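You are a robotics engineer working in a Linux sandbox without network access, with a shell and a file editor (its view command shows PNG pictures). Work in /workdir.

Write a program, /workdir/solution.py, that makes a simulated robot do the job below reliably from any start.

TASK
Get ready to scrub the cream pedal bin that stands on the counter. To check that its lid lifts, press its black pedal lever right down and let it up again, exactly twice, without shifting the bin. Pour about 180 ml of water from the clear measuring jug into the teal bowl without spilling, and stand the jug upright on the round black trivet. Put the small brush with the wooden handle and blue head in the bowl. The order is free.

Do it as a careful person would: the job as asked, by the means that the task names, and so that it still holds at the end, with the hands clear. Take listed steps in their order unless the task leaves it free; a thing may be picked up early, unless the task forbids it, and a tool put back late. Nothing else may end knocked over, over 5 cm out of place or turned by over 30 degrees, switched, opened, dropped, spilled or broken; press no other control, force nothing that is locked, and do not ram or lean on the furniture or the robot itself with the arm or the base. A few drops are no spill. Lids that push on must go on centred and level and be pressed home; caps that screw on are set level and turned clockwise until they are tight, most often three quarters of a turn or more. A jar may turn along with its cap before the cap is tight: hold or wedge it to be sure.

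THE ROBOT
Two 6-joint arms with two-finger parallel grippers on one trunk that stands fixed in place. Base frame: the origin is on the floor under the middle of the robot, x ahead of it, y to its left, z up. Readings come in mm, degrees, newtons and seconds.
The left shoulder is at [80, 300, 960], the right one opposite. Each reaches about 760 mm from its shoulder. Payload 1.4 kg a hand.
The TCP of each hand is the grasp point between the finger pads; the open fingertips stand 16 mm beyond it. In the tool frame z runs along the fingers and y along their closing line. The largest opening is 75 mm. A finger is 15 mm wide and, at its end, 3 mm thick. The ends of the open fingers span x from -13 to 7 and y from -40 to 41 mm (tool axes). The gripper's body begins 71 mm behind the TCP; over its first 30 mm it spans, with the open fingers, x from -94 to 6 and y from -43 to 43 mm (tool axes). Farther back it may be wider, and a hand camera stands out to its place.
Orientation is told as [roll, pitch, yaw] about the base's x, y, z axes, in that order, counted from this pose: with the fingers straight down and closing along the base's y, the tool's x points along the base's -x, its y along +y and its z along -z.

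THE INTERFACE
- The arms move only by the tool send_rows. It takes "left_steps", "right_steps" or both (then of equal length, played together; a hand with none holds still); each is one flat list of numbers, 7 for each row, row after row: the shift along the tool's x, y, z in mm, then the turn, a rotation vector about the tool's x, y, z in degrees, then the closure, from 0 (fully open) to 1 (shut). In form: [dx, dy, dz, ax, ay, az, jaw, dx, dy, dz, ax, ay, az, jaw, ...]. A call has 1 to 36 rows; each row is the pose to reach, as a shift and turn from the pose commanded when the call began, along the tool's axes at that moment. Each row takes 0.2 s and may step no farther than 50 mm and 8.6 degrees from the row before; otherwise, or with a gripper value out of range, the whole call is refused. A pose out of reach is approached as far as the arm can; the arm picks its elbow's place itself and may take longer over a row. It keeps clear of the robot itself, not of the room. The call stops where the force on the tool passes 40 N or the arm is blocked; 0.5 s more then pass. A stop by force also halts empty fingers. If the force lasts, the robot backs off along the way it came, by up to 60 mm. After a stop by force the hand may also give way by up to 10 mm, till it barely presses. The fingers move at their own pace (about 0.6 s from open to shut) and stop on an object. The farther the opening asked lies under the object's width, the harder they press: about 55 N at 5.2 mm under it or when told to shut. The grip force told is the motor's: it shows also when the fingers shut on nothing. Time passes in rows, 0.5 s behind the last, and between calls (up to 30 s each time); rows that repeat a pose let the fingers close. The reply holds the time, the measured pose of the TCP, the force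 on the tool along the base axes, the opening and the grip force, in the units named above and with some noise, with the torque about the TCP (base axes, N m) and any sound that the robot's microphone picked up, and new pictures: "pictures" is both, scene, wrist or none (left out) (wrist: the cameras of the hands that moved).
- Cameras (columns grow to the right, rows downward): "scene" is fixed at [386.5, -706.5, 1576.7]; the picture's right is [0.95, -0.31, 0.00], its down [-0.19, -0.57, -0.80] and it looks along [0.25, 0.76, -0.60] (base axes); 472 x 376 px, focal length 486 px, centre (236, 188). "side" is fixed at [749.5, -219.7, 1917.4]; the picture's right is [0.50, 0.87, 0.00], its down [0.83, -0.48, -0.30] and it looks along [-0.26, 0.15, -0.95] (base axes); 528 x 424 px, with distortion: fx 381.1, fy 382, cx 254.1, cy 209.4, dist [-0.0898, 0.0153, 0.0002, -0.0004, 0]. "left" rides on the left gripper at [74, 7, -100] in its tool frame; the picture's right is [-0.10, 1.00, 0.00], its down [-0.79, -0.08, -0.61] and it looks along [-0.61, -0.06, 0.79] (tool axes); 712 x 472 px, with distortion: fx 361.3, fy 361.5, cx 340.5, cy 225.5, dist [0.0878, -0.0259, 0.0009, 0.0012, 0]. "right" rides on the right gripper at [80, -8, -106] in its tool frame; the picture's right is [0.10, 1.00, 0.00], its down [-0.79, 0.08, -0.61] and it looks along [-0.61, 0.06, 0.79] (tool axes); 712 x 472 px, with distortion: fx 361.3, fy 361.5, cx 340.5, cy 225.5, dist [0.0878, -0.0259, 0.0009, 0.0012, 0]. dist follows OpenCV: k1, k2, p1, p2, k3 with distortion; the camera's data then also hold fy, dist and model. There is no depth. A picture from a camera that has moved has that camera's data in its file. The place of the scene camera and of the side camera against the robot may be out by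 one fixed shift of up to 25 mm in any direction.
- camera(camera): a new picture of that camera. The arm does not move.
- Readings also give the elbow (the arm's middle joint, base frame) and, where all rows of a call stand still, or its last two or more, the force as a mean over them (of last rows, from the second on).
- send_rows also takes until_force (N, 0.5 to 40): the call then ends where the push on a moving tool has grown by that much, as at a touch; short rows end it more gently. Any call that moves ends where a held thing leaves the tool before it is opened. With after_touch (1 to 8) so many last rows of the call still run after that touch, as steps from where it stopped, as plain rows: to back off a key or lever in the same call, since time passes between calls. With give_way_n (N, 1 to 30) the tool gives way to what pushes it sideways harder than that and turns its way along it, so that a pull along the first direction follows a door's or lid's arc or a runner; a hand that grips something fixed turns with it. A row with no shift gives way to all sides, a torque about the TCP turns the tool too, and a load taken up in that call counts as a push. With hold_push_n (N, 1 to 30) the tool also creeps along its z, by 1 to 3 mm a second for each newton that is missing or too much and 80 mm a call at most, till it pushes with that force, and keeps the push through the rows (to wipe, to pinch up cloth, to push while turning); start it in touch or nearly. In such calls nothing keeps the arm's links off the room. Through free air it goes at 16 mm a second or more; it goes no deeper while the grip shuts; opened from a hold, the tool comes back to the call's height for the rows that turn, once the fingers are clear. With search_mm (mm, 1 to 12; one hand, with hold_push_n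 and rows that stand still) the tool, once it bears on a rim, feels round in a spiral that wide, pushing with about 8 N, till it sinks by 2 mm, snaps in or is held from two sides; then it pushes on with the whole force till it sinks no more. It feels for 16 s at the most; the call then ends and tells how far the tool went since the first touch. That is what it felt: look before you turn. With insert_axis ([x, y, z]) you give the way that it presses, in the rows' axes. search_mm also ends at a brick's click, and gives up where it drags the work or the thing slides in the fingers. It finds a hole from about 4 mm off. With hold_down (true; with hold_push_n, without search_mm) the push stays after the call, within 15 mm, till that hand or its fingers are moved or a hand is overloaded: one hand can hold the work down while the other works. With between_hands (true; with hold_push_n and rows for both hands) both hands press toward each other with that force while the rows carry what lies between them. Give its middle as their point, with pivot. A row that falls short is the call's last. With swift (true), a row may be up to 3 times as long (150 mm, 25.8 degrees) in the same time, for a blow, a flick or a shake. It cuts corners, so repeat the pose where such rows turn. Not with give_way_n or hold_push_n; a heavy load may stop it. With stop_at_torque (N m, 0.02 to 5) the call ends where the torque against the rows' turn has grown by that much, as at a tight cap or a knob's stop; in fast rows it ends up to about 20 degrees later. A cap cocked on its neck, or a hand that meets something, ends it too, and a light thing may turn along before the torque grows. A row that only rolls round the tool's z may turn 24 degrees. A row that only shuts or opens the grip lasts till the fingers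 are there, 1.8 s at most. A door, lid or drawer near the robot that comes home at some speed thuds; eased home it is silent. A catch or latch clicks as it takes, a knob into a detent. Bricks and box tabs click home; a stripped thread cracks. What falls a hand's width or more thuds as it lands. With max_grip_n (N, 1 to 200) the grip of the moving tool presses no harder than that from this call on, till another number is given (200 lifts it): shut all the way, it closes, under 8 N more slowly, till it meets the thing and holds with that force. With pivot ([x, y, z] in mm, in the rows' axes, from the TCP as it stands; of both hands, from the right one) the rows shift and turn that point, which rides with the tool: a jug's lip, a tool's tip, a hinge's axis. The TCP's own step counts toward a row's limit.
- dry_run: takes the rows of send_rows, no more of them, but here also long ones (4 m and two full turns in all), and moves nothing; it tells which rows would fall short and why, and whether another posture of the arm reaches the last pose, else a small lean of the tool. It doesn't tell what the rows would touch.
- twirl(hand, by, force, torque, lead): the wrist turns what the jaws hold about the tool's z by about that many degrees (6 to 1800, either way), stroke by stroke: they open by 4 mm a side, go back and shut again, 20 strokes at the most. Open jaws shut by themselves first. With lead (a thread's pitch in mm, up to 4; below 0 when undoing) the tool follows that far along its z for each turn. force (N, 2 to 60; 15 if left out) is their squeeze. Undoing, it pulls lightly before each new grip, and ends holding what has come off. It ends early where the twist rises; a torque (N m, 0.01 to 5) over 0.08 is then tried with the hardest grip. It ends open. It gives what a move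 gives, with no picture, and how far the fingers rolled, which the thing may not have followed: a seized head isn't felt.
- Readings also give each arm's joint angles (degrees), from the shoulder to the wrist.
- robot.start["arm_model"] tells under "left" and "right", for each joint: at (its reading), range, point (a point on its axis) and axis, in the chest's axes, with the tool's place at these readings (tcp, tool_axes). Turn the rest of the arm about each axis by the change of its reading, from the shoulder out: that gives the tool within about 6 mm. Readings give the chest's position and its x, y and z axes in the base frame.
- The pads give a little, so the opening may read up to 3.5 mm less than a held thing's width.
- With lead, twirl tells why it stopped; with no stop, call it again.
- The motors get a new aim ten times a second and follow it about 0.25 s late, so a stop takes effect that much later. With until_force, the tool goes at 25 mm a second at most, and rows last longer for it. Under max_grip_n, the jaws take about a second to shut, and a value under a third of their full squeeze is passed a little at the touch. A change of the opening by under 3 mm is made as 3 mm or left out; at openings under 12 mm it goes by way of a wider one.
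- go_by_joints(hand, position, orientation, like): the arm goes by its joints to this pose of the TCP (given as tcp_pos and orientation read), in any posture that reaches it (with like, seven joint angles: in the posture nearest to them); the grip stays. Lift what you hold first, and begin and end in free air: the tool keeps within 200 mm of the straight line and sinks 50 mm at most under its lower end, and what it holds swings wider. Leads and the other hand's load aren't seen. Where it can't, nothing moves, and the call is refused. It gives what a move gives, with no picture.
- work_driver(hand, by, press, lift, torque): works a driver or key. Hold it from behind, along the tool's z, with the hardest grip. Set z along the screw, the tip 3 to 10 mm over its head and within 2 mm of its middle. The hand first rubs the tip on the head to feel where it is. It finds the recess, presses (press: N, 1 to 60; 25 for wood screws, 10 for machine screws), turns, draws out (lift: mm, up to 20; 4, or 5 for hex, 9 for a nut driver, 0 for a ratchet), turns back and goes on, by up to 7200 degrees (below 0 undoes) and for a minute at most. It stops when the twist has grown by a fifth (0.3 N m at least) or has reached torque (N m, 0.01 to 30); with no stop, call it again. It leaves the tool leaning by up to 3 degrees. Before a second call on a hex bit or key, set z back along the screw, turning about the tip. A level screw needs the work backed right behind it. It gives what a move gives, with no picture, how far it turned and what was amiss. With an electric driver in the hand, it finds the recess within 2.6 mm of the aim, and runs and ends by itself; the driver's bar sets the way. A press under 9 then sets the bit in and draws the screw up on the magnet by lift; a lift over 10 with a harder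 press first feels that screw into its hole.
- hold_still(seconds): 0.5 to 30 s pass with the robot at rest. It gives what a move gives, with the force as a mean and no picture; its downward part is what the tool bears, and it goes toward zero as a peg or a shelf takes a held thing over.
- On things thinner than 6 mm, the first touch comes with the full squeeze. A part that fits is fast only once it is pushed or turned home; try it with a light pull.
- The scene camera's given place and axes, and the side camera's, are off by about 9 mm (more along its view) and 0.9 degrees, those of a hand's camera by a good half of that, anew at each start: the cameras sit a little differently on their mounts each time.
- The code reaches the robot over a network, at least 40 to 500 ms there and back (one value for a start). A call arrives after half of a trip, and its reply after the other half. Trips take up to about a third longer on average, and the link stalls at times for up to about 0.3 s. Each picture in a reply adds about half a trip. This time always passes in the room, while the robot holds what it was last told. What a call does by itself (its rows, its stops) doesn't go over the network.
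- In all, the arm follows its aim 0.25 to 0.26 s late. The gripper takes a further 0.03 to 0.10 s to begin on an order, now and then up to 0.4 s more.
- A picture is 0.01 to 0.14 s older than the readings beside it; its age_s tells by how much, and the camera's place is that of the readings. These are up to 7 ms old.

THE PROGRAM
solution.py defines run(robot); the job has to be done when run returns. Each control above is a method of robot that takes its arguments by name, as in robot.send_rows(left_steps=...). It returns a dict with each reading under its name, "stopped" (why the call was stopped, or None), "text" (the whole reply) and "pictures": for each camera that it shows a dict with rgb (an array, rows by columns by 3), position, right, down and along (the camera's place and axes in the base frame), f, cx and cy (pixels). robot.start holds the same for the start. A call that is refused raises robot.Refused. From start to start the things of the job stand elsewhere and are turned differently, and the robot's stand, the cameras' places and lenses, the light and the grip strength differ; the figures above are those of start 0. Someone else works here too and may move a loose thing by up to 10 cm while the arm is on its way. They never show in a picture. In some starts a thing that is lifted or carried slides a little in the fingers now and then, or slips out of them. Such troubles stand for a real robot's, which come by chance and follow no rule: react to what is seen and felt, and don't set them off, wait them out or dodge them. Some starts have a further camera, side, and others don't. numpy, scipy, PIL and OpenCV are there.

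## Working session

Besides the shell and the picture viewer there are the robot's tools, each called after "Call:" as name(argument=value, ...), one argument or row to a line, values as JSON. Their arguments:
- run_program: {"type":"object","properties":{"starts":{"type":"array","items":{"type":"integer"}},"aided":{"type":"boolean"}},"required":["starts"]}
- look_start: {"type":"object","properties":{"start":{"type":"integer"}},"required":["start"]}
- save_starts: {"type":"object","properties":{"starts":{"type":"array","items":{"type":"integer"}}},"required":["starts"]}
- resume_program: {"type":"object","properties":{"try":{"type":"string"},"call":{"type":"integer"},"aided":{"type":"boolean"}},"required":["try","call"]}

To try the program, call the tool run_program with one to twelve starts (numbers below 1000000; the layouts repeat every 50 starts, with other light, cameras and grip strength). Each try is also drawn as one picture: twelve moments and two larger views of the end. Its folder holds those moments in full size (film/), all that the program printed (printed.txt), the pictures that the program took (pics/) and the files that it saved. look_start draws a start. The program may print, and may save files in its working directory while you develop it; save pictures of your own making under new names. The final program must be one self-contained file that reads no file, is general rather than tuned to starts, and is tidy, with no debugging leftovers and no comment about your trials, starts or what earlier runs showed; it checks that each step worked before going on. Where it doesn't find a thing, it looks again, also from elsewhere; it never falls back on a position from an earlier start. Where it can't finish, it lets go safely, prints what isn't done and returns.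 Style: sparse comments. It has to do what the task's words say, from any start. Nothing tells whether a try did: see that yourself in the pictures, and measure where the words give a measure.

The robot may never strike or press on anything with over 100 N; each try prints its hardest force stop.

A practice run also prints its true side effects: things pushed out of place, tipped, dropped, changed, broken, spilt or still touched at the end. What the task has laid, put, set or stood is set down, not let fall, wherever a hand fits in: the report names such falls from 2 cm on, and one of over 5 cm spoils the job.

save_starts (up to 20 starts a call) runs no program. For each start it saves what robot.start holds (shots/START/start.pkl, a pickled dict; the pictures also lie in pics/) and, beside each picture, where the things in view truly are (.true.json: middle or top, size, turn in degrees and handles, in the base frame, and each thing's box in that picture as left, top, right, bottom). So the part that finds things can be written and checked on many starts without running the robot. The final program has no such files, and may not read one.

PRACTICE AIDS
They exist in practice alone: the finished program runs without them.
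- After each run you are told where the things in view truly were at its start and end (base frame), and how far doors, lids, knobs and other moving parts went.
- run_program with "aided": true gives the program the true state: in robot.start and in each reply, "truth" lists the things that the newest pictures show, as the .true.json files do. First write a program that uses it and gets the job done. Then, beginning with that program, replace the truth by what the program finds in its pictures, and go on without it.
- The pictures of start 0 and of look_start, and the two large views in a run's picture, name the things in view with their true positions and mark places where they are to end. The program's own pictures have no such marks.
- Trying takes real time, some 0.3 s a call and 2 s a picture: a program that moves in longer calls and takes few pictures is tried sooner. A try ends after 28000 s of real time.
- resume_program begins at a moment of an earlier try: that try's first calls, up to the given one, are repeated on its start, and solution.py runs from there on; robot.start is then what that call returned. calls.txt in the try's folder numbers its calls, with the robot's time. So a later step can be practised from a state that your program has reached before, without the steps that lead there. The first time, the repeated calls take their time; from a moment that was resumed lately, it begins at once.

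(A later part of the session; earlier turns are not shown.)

```bash
cd /workdir && ls runs | tail -12 && ls runs/053_start533 && grep -v "^ *[0-9]*/[0-9]* *move" runs/053_start533/notes.txt | cut -c1-170 | head -120
```

```text
050_start476
050_start83
051_start458
052_start458
053_start503
053_start511
053_start517
053_start524
053_start527
053_start531
053_start533
053_start534
calls.txt
film
film.png
notes.txt
pics
printed.txt
solution.py
views.pkl
0/-1 STEP any of the job 
24/9 calibrate [-0.23 -0.06 0.00 2.3 0.28 -0.40 -1.5 0.24 0.59] [-0.14 0.25 0.16 3.4 0.11 2.2 1.5 -0.24 0.67] 1806 601 
24/9 survey bin <660.9 296.8 915.0 y-0.3 t0.0> 0.36 
24/9 survey bowl <569.8 78.2 914.9 y0.0 t0.0> 0.37 TRUE<580 80 949 y-90 t0>
24/9 survey trivet <498.6 -261.5 915.4 y-0.6 t0.0> 0.45 TRUE<511 -261 924 y-1 t0>
24/9 survey brush <561.6 0.2 915.0 y-0.3 t0.0> 0.39 TRUE<574 2 916 y0 t0>
24/9 survey jug <683.3 -148.4 913.5 y-93.2 t0.0> 0.37 TRUE<695 -147 915 y-93 t0>
24/9 STEP pressing the pedal twice 
24/9 look_at bin left 1.4 
24/9 route left 0 [140.2 140.0] 2 
26/10 relocate left [-0.26 0.01 0.07 -0.04 0.19 -0.06] 238 190 0.17 [0.20 -0.69 -0.29] 
26/10 look_at bin right 1.3 
26/10 route right 0 [140.5 54.2] 2 
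28/11 relocate: few 42 
28/11 find bin <659.3 297.5 916.3 y-0.3 t0.0> 0.35 [0.28 0.29 0.33 0.49] TRUE<670 300 1087 y-90 t0>
28/11 route left 0 [52.4 37.0] 2 
31/12 relocate left [0.07 -0.14 0.06 0.01 0.00 -0.02] 102 53 0.21 [-0.40 0.27 0.26] 
31/12 confirm bin <662.4 296.8 915.3 y-0.2 t0.0> 0.36 3.4 [0.35 0.23 0.34 0.53] TRUE<670 300 1087 y-90 t0>
31/12 approach bin <660.7 297.0 915.7 y-0.3 t0.0> TRUE<670 300 1087 y-90 t0>
34/13 relocate left [-0.05 -0.15 0.07 0.10 0.18 -0.04] 161 92 0.28 [-0.70 -0.13 0.34] 
34/13 confirm bin <663.3 296.2 915.8 y-0.4 t0.0> 0.39 3.0 [0.43 0.21 0.33 0.59] TRUE<670 300 1087 y-90 t0>
34/13 approach bin <662.4 296.5 915.6 y-0.3 t0.0> TRUE<670 300 1087 y-90 t0>
37/13 bear [1 4] [2.1 -0.25 -1.7] [0.00] 
38/13 bear [27.7 4] [-1.8 -0.83 -29.2] [6.5] 
39/13 bear [-10.3 0] [0.28 -0.47 7.6] [-0.00] 
41/13 bear [1 4] [-1.1 0.21 -1.8] [0.00] 
42/13 bear [27.8 4] [-2.3 -1.6 -29.5] [6.5] 
43/13 bear [-10.2 0] [-0.86 -1.5 7.3] [-0.00] 
44/13 STEP pouring 180 ml into the bowl 
44/13 look_at bowl right 1.3 
44/13 route right 0 [36.4 87.1] 2 
46/14 relocate right [0.06 -0.13 0.01 0.20 -0.03 -0.26] 110 40 0.25 [-0.68 -0.85 0.89] 
46/14 look_at bowl left 1.1 
46/14 route left 0 [65.5 35.0] 2 
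48/15 relocate left [0.11 0.00 -0.02 -0.11 0.13 -0.01] 77 13 0.31 [0.43 0.62 0.12] 
48/15 find bowl <569.3 78.0 916.3 y0.0 t0.0> 0.37 [0.42 0.46 0.28 0.33] TRUE<580 80 949 y-90 t0>
48/15 look_at jug right 1.4 
48/15 route right 0 [30.8 76.6] 2 
50/16 relocate right [0.20 0.02 0.05 -0.18 -0.01 0.06] 150 19 0.25 [0.00 1.5 -0.33] 
50/16 look_at jug left 1.2 
50/16 route left 0 [59.1 37.9] 2 
52/17 relocate left [0.04 0.10 0.00 -0.09 -0.23 0.27] 159 40 0.19 [0.87 0.11 -0.61] 
52/17 find jug <684.2 -149.2 913.5 y-91.8 t0.0> 0.31 [0.27 0.20 0.49 0.30 0.09 0.75 0.10] TRUE<695 -147 915 y-93 t0>
52/17 water jug 275.4 39.1 0.34 0.15 11.2 
52/17 take_jug right 68.0 1.0 32.1 8.4 
52/17 take_jug right 73.0 1.0 27.6 6.2 
52/17 take_jug right 78.0 1.0 21.6 3.9 
52/17 route left 10 [37.9 137.2] 4 
53/17 route right 0 [77.4 42.3] 2 
56/18 relocate right [-0.26 -0.11 -0.03 0.02 -0.00 -0.20] 79 3 0.23 [1.1 -2.2 0.98] 
56/18 confirm jug <687.2 -148.7 914.3 y-93.3 t0.0> 0.29 5.5 [0.33 0.21 0.00 0.45 0.14 0.91 0.03] TRUE<695 -147 915 y-93 t0>
56/18 approach jug <684.5 -149.2 913.9 y-91.9 t0.0> TRUE<695 -147 915 y-93 t0>
59/19 relocate right [0.12 -0.14 -0.01 0.12 0.10 -0.05] 178 9 0.27 [-0.86 0.76 1.0] 
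59/19 confirm jug <685.4 -146.9 914.1 y-93.5 t0.0> 0.32 4.2 [0.40 0.24 0.24 0.40 -0.02 1.1 -0.05] TRUE<695 -147 915 y-93 t0>
59/19 approach jug <686.7 -148.8 914.2 y-92.5 t0.0> TRUE<695 -147 915 y-93 t0>
65/19 gripped jug 9.7 <-96.1 -7.2 80.4 y-86.5 t111.6> TRUE<695 -148 916 y-94 t1>
76/20 hold jug <673.6 -153.0 939.1 y-93.1 t1.2> 0.38 0.38 [0.56 -0.45 -1.3] [2.0 0.88 0.19] TRUE<680 -154 938 y-94 t2>
76/20 pour <-0.0 -0.0 0.0 y-40.0 t0.0> 35.5 
76/20 look_at bowl left 0.32 
76/20 route left 12 [137.2 39.9] 4 
78/21 relocate left [0.02 -0.05 -0.05 0.07 0.17 -0.10] 306 123 0.18 [-0.41 0.28 0.56] 
78/21 confirm bowl <570.8 76.9 915.4 y0.0 t0.0> 0.39 2.1 [0.46 0.53 0.25 0.32] TRUE<580 80 949 y-90 t0>
78/21 route left 6 [39.9 137.2] 3 
81/21 route right 20 [35.5 35.4] 5 
140/22 hold jug <442.0 185.5 951.9 y-39.9 t2.4> 0.30 0.30 [-0.41 -1.5 -3.1] [2.6 0.80 0.09] TRUE<451 178 949 y-40 t1>
140/22 look_at bowl left -1.0 
140/22 route left 0 [118.9 33.8] 2 
142/23 relocate: few 31 
142/23 confirm bowl <571.5 74.0 915.9 y0.0 t0.0> 0.29 3.0 [0.41 0.31 0.11 0.32] TRUE<580 80 949 y-90 t0>
142/23 route left 0 [33.8 118.9] 2 
162/24 hold jug <433.0 193.0 996.8 y-40.5 t52.2> 0.37 0.37 [0.42 -0.16 -1.9] [2.4 0.97 0.20] TRUE<473 157 1050 y138 t52>
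163/24 look_at bowl left -1.1 
163/24 route left 0 [137.2 63.5] 2 
165/25 relocate left [0.12 0.15 -0.08 0.03 -0.39 0.02] 403 57 0.21 [-0.19 -0.51 0.39] 
165/25 confirm bowl <573.5 77.6 914.6 y0.0 t0.0> 0.29 2.9 [0.26 0.37 0.26 0.29] TRUE<580 80 949 y-90 t0>
165/25 route left 0 [63.5 137.2] 2 
184/25 tilt jug <437.2 186.8 1025.5 y-42.0 t71.3> <438.2 188.1 1029.4 y-40.0 t70.9> 159.3 116.1 TRUE<491 144 1061 y137 t72>
186/25 tilt jug <437.7 185.9 1029.5 y-41.5 t72.7> <438.8 187.6 1032.9 y-40.0 t72.6> 176.6 98.8 TRUE<492 142 1063 y137 t73>
189/25 STEP standing the jug on the trivet 
189/25 stand <9.0 0.0 933.0 y-40.0 t0.0> 50.0 
189/25 route right 71 [35.4 33.6] 6 
235/26 hold jug <507.9 -260.7 963.7 y-41.3 t1.4> 0.31 0.31 [-0.73 2.3 -0.93] [1.4 0.74 -1.0] TRUE<515 -267 963 y-41 t1>
236/26 look_at trivet left 0.67 
236/26 route left 7 [137.2 49.0] 3 
238/27 relocate left [0.15 -0.01 0.07 0.12 0.06 0.23] 147 96 0.16 [0.67 1.5 -0.38] 
238/27 look_at trivet left 0.69 
238/27 route left 0 [49.0 35.0] 2 
240/28 relocate left [-0.19 -0.09 0.31 -0.23 0.00 -0.12] 120 37 0.36 [-1.5 -0.45 -0.83] 
240/28 find trivet <498.5 -259.5 915.8 y-169.8 t0.0> 0.42 [1.00 -0.33 0.64 0.89 -0.12] TRUE<511 -261 924 y-1 t0>
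241/29 hold jug <508.1 -260.3 964.9 y-40.0 t1.9> 0.31 0.31 [-0.14 -1.0 -1.4] [1.8 0.90 0.20] TRUE<516 -267 964 y-41 t1>
241/29 route left 0 [35.5 137.2] 2 
244/29 put jug <507.5 -259.5 933.0 y-40.0 t0.0> <510.4 -259.2 935.2 y-40.0 t0.9> TRUE<517 -265 934 y-41 t0>
247/29 look_at jug right 1.3 
247/29 route right 0 [57.1 91.8] 2 
249/30 relocate right [-0.20 0.08 0.21 -0.33 0.06 0.19] 370 165 0.22 [0.90 0.12 -0.99] 
249/30 look_at jug right 1.3 
249/30 route right 0 [91.8 71.7] 2 
251/31 relocate right [-0.03 0.08 -0.13 0.14 -0.04 0.10] 387 152 0.22 [0.28 0.06 0.14] 
251/31 leaning jug <518.8 -264.9 932.8 y-135.6 t7.2> 0.21 0.22 TRUE<517 -265 933 y-41 t0>
251/31 find jug <505.6 -263.1 933.0 y-116.5 t0.0> 0.22 [0.24 0.16 0.60 -0.01 0.07 0.57 -0.06] TRUE<517 -265 933 y-41 t0>
251/31 look_at jug left 1.1 
251/31 route left 2 [137.2 32.7] 3 
253/32 relocate left [0.05 -0.07 -0.06 0.10 0.23 0.05] 420 339 0.17 [0.04 0.89 0.89] 
253/32 look_at jug left 1.0 
253/32 route left 14 [32.7 41.9] 3 
255/33 relocate left [-0.03 -0.01 -0.10 0.06 0.02 -0.06] 277 157 0.24 [-0.27 -0.05 0.39] 
255/33 leaning jug <505.0 -262.8 933.0 y-40.9 t1.4> 0.32 0.31 TRUE<517 -265 933 y-41 t0>
255/33 find jug <506.2 -264.4 933.2 y-41.2 t0.0> 0.31 [0.29 0.13 0.57 0.32 -0.04 0.83 0.10] TRUE<517 -265 933 y-41 t0>
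255/33 water jug 99.3 15.5 0.28 0.09 4.1 
255/33 left in jug 99.3 98.8 
255/33 STEP getting the bowl's level to 180 ml 
255/33 look_at bowl left 1.4 
255/33 route left 2 [41.9 69.4] 3 
257/34 relocate left [-0.44 -0.02 -0.12 -0.01 -0.03 -0.17] 401 221 0.16 [-1.2 -2.7 0.52] 
257/34 look_at bowl left 1.1 
257/34 route left 0 [69.4 40.2] 2 
259/35 relocate left [0.30 0.12 -0.04 -0.10 -0.42 0.03] 327 46 0.29 [1.4 0.89 -0.48] 
259/35 find bowl <570.6 77.2 916.0 y0.0 t0.0> 0.38 [0.42 0.52 0.25 0.35] TRUE<580 80 949 y-90 t0>
259/35 water bowl 178.4 29.1 0.57 0.17 1.2 
259/35 STEP putting the brush in the bowl 
```

```bash
cd /workdir && cat dev/parts/5_job.py
```

```text
# ----------------------------------------------------------------- the job

PEDAL_TRAVEL = 26.0


class Job(Scene):
    def __init__(self, robot):
        super().__init__(robot)
        self.presses, self.poured = 0, 0.0

    def ease(self, arm, poses, skip=(), opening=None, floor=COUNTER):
        """How comfortably the hand passes through each row of poses; below zero it cannot."""
        q = arm.solve(poses)
        return np.minimum(2 * joint_room(q), self.room(arm.balls(q, opening), skip, floor)).min(-1)

    def approach(self, arm, thing, stations):
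        """Go through poses given in a thing's frame, checking at each that it is still there."""
        self.make_way(arm, arm.solve(thing.T @ stations))
        self.travel(arm, arm.solve(thing.T @ stations[0]))
        for station in stations:
            arm.move(thing.T @ station, mm=12)
            arm.settle()
            arm.way_out.insert(0, arm.goal)
            view = self.look(arm)
            seen = self.confirm(thing, view)
            thing.views = thing.views[-1:] + [view] if thing.shift(seen, thing.T) < 6 else [view]
            thing.T = thing.refine(thing.views, seen)[0]
            note("approach", thing.name, thing.T)

    def take(self, arm, thing, stations, opening):
        """Grip a thing at the last of the stations."""
        arm.opening, grasp = OPEN, stations[-1]
        self.approach(arm, thing, stations[:-1])
        arm.grip(opening)
        arm.move(pose(6 * Z) @ thing.T @ grasp, mm=6)
        arm.settle()
        arm.move(thing.T @ grasp, mm=1.5)
        arm.grip(0)
        note("gripped", thing.name, arm.width, inv(thing.T) @ arm.T)
        if not thing.widths[0] < arm.width < thing.widths[1]:
            arm.grip(opening)
            raise Trouble(f"the fingers missed the {thing.name}")
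        arm.hold = arm.first_hold = slide(inv(arm.T) @ thing.T @ grasp) @ inv(grasp) @ thing.seat(grasp)
        arm.held, arm.rest, thing.handled = thing, (arm.goal @ arm.hold)[2, 3], True
        arm.way_out, arm.release = [], (opening, inv(grasp) @ stations[-2::-1])

    def check_hold(self, arm):
        """See how the held thing lies in the fingers; tell whether it has slid."""
        hold = arm.held.in_hand(arm.adopt(arm.picture()), arm.T, arm.first_hold, arm.hold)
        if hold is not None:
            note("SLID")
            arm.hold = hold
        return hold is not None

    def bring(self, arm, T):
        """Carry the held thing to the pose T."""
        arm.settle(4, 2)
        self.travel(arm, arm.solve(T @ inv(arm.hold)))
        if self.check_hold(arm):
            arm.move(T @ inv(arm.hold), mm=8)
        arm.settle()

    def put(self, arm, T):
        """Lower the held thing to the pose T and let go of it."""
        hand, (opening, way_out) = T @ inv(arm.hold), arm.release
        arm.rest, way_out = T[2, 3], pose((hand - arm.goal)[:3, 3]) @ arm.goal @ way_out
        self.make_way(arm, arm.solve(np.array([hand, *way_out])))
        arm.move(pose(15 * Z) @ hand, mm=5, degrees=2)
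        arm.settle()
        arm.move(pose(-2 * Z) @ hand, mm=1.2)
        note("put", arm.held.name, T, arm.T @ arm.hold)
        arm.held.T, arm.held, arm.way_out = T, None, list(way_out)
        arm.grip(arm.width + 8)
        arm.grip(opening)
        arm.back_out()

    def put_back(self, arm):
        self.bring(arm, pose(30 * Z) @ arm.held.T)
        self.put(arm, arm.held.T)

    def try_pedal(self):
        self.find(self.bin)
        touch = tool(Bin.PEDAL, 0, 55) @ pose(-FINGERTIP)
        stations = pose([(-55, 0, 55), (-3, 0, 18)]) @ touch
        arm = max(self.arms, key=lambda arm: joint_room(arm.solve(self.bin.T @ touch)))
        arm.opening = 0
        self.approach(arm, self.bin, stations)
        while self.presses < 2:
            self.press(arm, self.bin.T @ touch)
        arm.back_out()

    def press(self, arm, touch):
        """Bear the pedal right down, harder if need be, then ease it up."""
        now = np.zeros(2)

        def bear(*stages):
            """Go through stages of (depth, newtons, rows) in one call; tell the depth reached."""
            nonlocal now
            rows = []
            for *stage, count in stages:
                rows, now = rows + list(np.linspace(now, stage, count + 1)[1:]), stage
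            depths, newtons = np.transpose(rows)
            arm.play(arm.solve(pose(vec(0, 0, -depths)) @ touch), newtons)
            note("bear", now, carry(arm.T, FINGERTIP) - carry(touch, FINGERTIP), pedal(arm))
            return (carry(touch, FINGERTIP) - carry(arm.T, FINGERTIP))[2]

        arm.move(pose(8 * Z) @ touch, mm=6)
        arm.settle()
        top = depth = bear((0, 0, 3), (1, 4, 4))
        if abs(top) > 9:
            raise Trouble("the pedal is not where it was seen")
        bottom = top + PEDAL_TRAVEL
        self.presses += 1
        for newtons in (21, 25, 29):
            depth = bear((depth + 3, 13, 5), (bottom + 6, newtons, 15), (bottom + 6, newtons, 4), (bottom, 4, 8))
            if depth > bottom - 1:
                break
        bear((bottom - 2, 0, 3), (top, 0, 24), (top - 12, 0, 4))
        if depth < bottom - 6:
            self.presses -= 1
            raise Trouble("the pedal did not go down")

    def pouring(self, spot, tilts):
        """The poses of the jug as it tips toward a spot, which is a pose taken from the bowl's place."""
        back = np.interp(tilts, (0, 45, 60, 90), (95, 25, 14, 10))
        height = np.interp(tilts, (0, 30, 45, 60, 70, 80, 95), (185, 155, 129, 106, 94, 87, 85))
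        lip = pose(vec(-back, 0, height), vec(0, tilts, 0))
        return pose(self.bowl.place) @ spot[..., None, :, :] @ lip @ pose(-Jug.LIP)

    def pouring_spot(self, arm, hold):
        """The best spot to pour toward and its ease; it lies short of the middle of a far bowl."""
        yaw, short = grid(np.arange(-180, 180, 10), (0, 12, 22, 30)).T
        spots = pose(short[:, None] * unit((arm.base - self.bowl.place) * vec(1, 1, 0)), vec(0, 0, yaw))
        poses = self.pouring(spots, np.arange(0, 91, 15))
        jug_room = self.room(carry_balls(poses, Jug.skin), [self.jug, self.bowl, self.trivet, self.brush], 0)
        ease = np.minimum(self.ease(arm, poses @ inv(hold), [self.jug, self.bowl], 10, 0), jug_room.min(-1))
        overhang = np.maximum(0, self.edge + Jug.FOOTING - poses[:, 0, 0, 3])
        best = (np.minimum(ease, 10 + 0.2 * ease) - 0.4 * short - 0.1 * overhang).argmax()
        return spots[best], ease[best]

    def jug_grasp(self):
        """The arm and the stations for a grasp across the handle; a flatter hand reaches farther."""
        options = []
        for lean, side in grid((68, 73, 78), (1, -1)):
            heights = vec(121, 86, 81) + 1.2 * (lean - 68)
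            stations = tool(vec(-96, -side * vec(119, 64, 9), heights), 90 * side, lean)
            for arm in self.arms:
                ease = self.ease(arm, self.jug.T @ stations, [self.jug], 40) + 10
                if self.bowl.T is not None:
                    ease = min(ease, self.pouring_spot(arm, inv(stations[-1]))[1])
                if ease >= 0:
                    reach_to_spare = joint_room(arm.solve(pose((6, 0, 6)) @ self.jug.T @ stations[-1])) > 0
                    options.append((min(ease, 14 + 0.05 * ease) - 0.4 * lean + 20 * reach_to_spare, arm, stations))
                    note("take_jug", arm.hand, lean, side, ease, options[-1][0])
        if not options:
            raise Trouble("no arm can both take the jug and pour with it")
        return max(options, key=lambda option: option[0])[1:]

    def take_jug(self):
        jug = self.jug
        self.find(jug)
        if jug.ml is None:
            jug.ml = jug.water({*self.known, *jug.views})
        if jug.ml is None:
            raise Trouble("the water in the jug is not to be seen")
        arm, stations = self.jug_grasp()
        self.take(arm, jug, stations, 40)
        toward_robot = unit((arm.base - jug.place) * vec(1, 1, 0))
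        arm.move(*pose([*grid(0, 0, np.linspace(1, 10, 9)), 40 * Z + 15 * toward_robot]) @ arm.goal, mm=5)
        self.check_hold(arm)
        return arm

    def pour(self):
        """Tip the jug to the tilt at which it keeps just the rest, while the free hand watches the bowl."""
        jug, bowl = self.jug, self.bowl
        if self.poured > POUR_ML - 10:
            return
        self.find(bowl)
        arm = self.holder(jug) or self.take_jug()
        spot, ease = self.pouring_spot(arm, arm.hold)
        note("pour", spot, ease)
        if ease < 0:
            raise Trouble("the bowl is out of reach")

        def hands(start, end, step):
            return self.pouring(spot, np.linspace(start, end, int(abs(end - start) / step) + 2)) @ inv(arm.hold)

        def tilt_keeping(ml):
            return np.interp(ml, KEPT[::-1], TILTS[::-1])

        def watch_bowl():
            sweep, T = arm.solve(hands(0, 90, 17)), bowl.T
            with suppress(NoVantage):
                T = self.confirm(bowl, self.look_at(bowl, T, keep_off=arm.balls(sweep).reshape(-1, 4)))
            self.make_way(arm, sweep)
            return T

        bowl.T = watch_bowl()
        self.bring(arm, self.pouring(spot, [0])[0])
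        watch_bowl()
        ready = tilt_keeping(jug.ml) - 10
        arm.way_out = list(hands(ready, 0, 4))
        arm.move(*hands(0, ready, 3), mm=12)
        if self.check_hold(arm):
            arm.move(*hands(ready, ready, 1), mm=4)
        arm.settle(3, 1)
        watch_bowl()
        tilt, lag = ready, 0.0
        for short in (25, 0, 0, 0):
            missing = POUR_ML - self.poured
            if missing > short + 4:
                start, tilt = tilt, tilt_keeping(jug.ml - missing + short) + lag
                arm.way_out = list(hands(tilt, 0, 2))
                arm.move(*hands(start, tilt, 0.4))
                arm.wait(3.5)
                lag = tilt - tilt_of(arm.T @ arm.hold)
                portion = max(0, jug.ml - np.interp(tilt - lag, TILTS, KEPT))
                self.poured, jug.ml = self.poured + portion, jug.ml - portion
                note("tilt", "jug", arm.T @ arm.hold, arm.goal @ arm.hold, self.poured, jug.ml)
        arm.wait(3.5)
        arm.back_out()
        if self.poured < POUR_ML - 10:
            raise Trouble(f"only {self.poured:.0f} ml came out")

    def check_water(self):
        """Read the bowl's level, and pour again if it is clearly short."""
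        for _ in range(3):
            self.find(self.bowl)
            level = self.bowl.water(self.bowl.views)
            if level is None:
                raise Trouble("no water shows in the bowl")
            if level > POUR_ML - 20:
                break
            self.poured = level
            self.pour()
            self.stand_jug()
        if abs(level - POUR_ML) > 30:
            raise Trouble(f"the bowl holds about {level:.0f} ml")
        print(f"The bowl holds about {level:.0f} ml.")

    def stand_jug(self):
        jug, trivet = self.jug, self.trivet
        arm = self.holder(jug) or self.take_jug()
        if trivet.T is None:
            self.find(trivet)

        # The trivet may overhang the counter's edge, so the weight goes just beyond its middle.
        x, y, yaw = grid(9, (-7, 0, 7), np.arange(-180, 180, 10)).T
        goals = standing(x, y, yaw, Trivet.TOP)
        poses = pose([trivet.place * vec(1, 1, 0) + lift * Z for lift in (0, 35)]) @ goals[:, None]
        hands = np.concatenate([poses @ inv(arm.hold), poses[:, :1] @ inv(arm.hold) @ arm.release[1]], 1)
        merit = np.minimum(self.ease(arm, hands, [trivet, self.brush], floor=0), 30) - 0.4 * abs(y)
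        merit -= 0.03 * abs(wrap(yaw - heading((arm.T @ arm.hold)[:, 0])))
        if self.brush.T is not None:
            fist = balls(carry(self.brush.T, grid((-200, -135), 0, (50, 100, 150))), 50)
            merit += 0.5 * np.minimum(gaps(carry_balls(poses[:, 0], Jug.skin), fist).min(1), 40)
        goal = goals[merit.argmax()]
        note("stand", goal, merit.max())
        self.bring(arm, poses[merit.argmax(), 1])
        expected = trivet.place
        self.find(trivet)
        if norm(trivet.place - expected) > 18:
            raise Trouble("the trivet is no longer where it was")
        self.check_hold(arm)
        self.put(arm, pose(trivet.place * vec(1, 1, 0)) @ goal)
        jug.floor = Trivet.TOP
        self.find(jug)
        note("left in jug", jug.water(jug.views), jug.ml)
        if norm((jug.place - trivet.place)[:2]) > 32 or tilt_of(jug.T) > 4:
            raise Trouble("the jug does not stand upright on the trivet's middle")

    def brush_ease(self, arm, poses, skip=(), opening=45):
        """Like ease, but the fingers may touch the counter, and the camera may dip in front of it."""
        body = carry_balls(poses, HAND_BALLS)
        from_counter = np.maximum(body[..., 2] - COUNTER, self.edge - body[..., 0]) - body[..., 3]
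        body_room = np.minimum(from_counter.min(-1), self.room(body, [self.brush], 0)).min(-1)
        return np.minimum(self.ease(arm, poses, [self.brush, *skip], opening, 0), body_room)

    def laying(self, arm, hold):
        """The best poses for laying the brush, and their ease; it dips less into a far bowl.

        It lies level over the bowl, then with its tip low on the far side and its handle on the rim.
        """
        yaw, dip = grid(np.arange(-180, 180, 10), (19.3, 14, 9)).T
        dips = dip[:, None] * vec(0, 1, 1)
        tips = pose(vec((50, 47, 47), 0, vec(96, 82.6, 67.6) - 124.4 * sin(dips) / cos(dips)), vec(0, dips, 0))
        poses = standing(*self.bowl.place[:2], yaw[:, None]) @ tips @ pose(-Brush.TIP)
        ease = self.brush_ease(arm, poses @ inv(hold), [self.bowl])
        ease = np.where(dip < dip.max(), np.minimum(ease, dip - 7 + 0.1 * ease), ease)
        return poses[ease.argmax()], ease.max()

    def brush_grasp(self):
        """The arm, the stations and the opening for a grasp; in a tight spot the hand opens less and leans aside."""
        roll = heading(self.brush.T[2, [2, 1]])
        for opening, asides, least in ((45, 0, 0), (30, (0, -12, 12), -4)):
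            options = []
            for along, yaw, lean, aside in grid((-162, -150, -135, -115, -90, -65), (0, 180), range(0, 61, 5), asides):
                grasp = tool((along, 0, -2), yaw, lean) @ pose(-FINGERTIP)
                way = pose(grid(0, 0, (35, 15, 0))) @ grasp @ pose(grid(0, 0, (-45, -15, 0)))
                stations = Brush.rolled(aside - roll) @ way
                for arm in self.arms:
                    ease = self.brush_ease(arm, self.brush.T @ stations, opening=opening)
                    if ease >= least:
                        ease = min(ease, self.laying(arm, inv(grasp))[1])
                    if ease >= least:
                        merit = min(ease, 22) - 0.15 * lean - 0.006 * (along + 128) ** 2 - 0.5 * abs(aside)
                        options.append((merit, arm, stations, opening))
            if options:
                return max(options, key=lambda option: option[0])[1:]
        raise Trouble("the brush is out of reach")

    def take_brush(self):
        arm, stations, opening = self.brush_grasp()
        note("take_brush", arm.hand, opening, self.brush_ease(arm, self.brush.T @ stations, opening=opening), carry(stations[-1], FINGERTIP)[0], 180 - tilt_of(stations[-1]), stations[-1][2, 1])
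        self.take(arm, self.brush, stations, opening)

        # The head may lie under the bowl's rim, so it swings out as it rises.
        x, y, swing = grid((-30, -15, 0, 15, 30), (-30, -15, 0, 15, 30), (-14, -7, 0, 7, 14)).T[..., None]
        share, pivot = vec(0.3, 0.7, 1, 1), arm.goal[:3, 3]
        lifts = pose(vec(x * share, y * share, (10, 25, 50, 95)), vec(0, 0, swing * share))
        hands = pose(pivot) @ lifts @ pose(-pivot) @ arm.goal
        from_bowl = self.bowl.gaps(carry_balls(hands @ arm.hold, Brush.skin)).min((1, 2))
        merit = np.minimum(np.minimum(self.brush_ease(arm, hands, [self.bowl]), from_bowl), 14)
        arm.move(*hands[(merit - 0.03 * norm(np.c_[x, y, swing], axis=1)).argmax()], mm=6, degrees=2)
        note("lift", merit.max())
        self.brush.T = pose(-95 * Z) @ arm.goal @ arm.hold
        self.check_hold(arm)
        return arm

    def brush_in_bowl(self):
        self.find(self.brush)
        low_end = min(carry(self.brush.T, Brush.marks), key=lambda mark: mark[2])
        note("in bowl", "brush", self.brush.T, low_end - self.bowl.place)
        return tilt_of(self.brush.T) > 8 and norm(low_end - self.bowl.place - 20 * Z) < 65

    def lay_brush(self):
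        brush, bowl = self.brush, self.bowl
        self.find(bowl)
        if not self.holder(brush) and self.brush_in_bowl():
            return
        arm = self.holder(brush) or self.take_brush()
        poses, ease = self.laying(arm, arm.hold)
        note("lay", poses[-1], ease)
        if ease < -4:
            self.put_back(arm)
            raise Trouble("the bowl is out of reach")
        self.bring(arm, poses[0])
        expected, bowl.T = bowl.place, self.confirm(bowl, self.look(arm))
        self.put(arm, pose((bowl.place - expected) * vec(1, 1, 0)) @ poses[-1])
        if not self.brush_in_bowl():
            raise Trouble("the brush has not stayed in the bowl")

    def recover(self):
        """After a trouble: forget what has slipped away, and get the hands into free air."""
        for arm in self.arms:
            with suppress(Trouble):
                arm.stay(3)
            if arm.held and arm.width < arm.held.widths[0]:
                thing, (opening, way_out) = arm.held, arm.release
                T = arm.T @ arm.hold
                thing.T, thing.floor, thing.lost = standing(*T[:2, 3], heading(T[:, 0])), COUNTER, True
                arm.held, arm.opening, arm.aim, arm.way_out = None, opening, arm.q, list(arm.T @ way_out)
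            with suppress(Trouble):
                arm.back_out()

    def finish(self):
        for arm in self.arms:
            if arm.held:
                self.put_back(arm)
        for arm in self.arms:
            self.park(arm)

    def attempt(self, step, name):
        for _ in range(6):
            try:
                note("STEP", name)
                step()
                return True
            except (Trouble, self.robot.Refused, ValueError, cv2.error) as trouble:
                reason = trouble
                note("TROUBLE", trouble)
                self.recover()
        print(f"Not done: {name} ({reason})")
        return False


def run(robot):
    job = Job(robot)
    if job.attempt(job.survey, "any of the job"):
        job.attempt(job.try_pedal, "pressing the pedal twice")
        job.attempt(job.pour, "pouring 180 ml into the bowl")
        job.attempt(job.stand_jug, "standing the jug on the trivet")
        job.attempt(job.check_water, "getting the bowl's level to 180 ml")
        job.attempt(job.lay_brush, "putting the brush in the bowl")
    job.attempt(job.finish, "clearing the hands")
```

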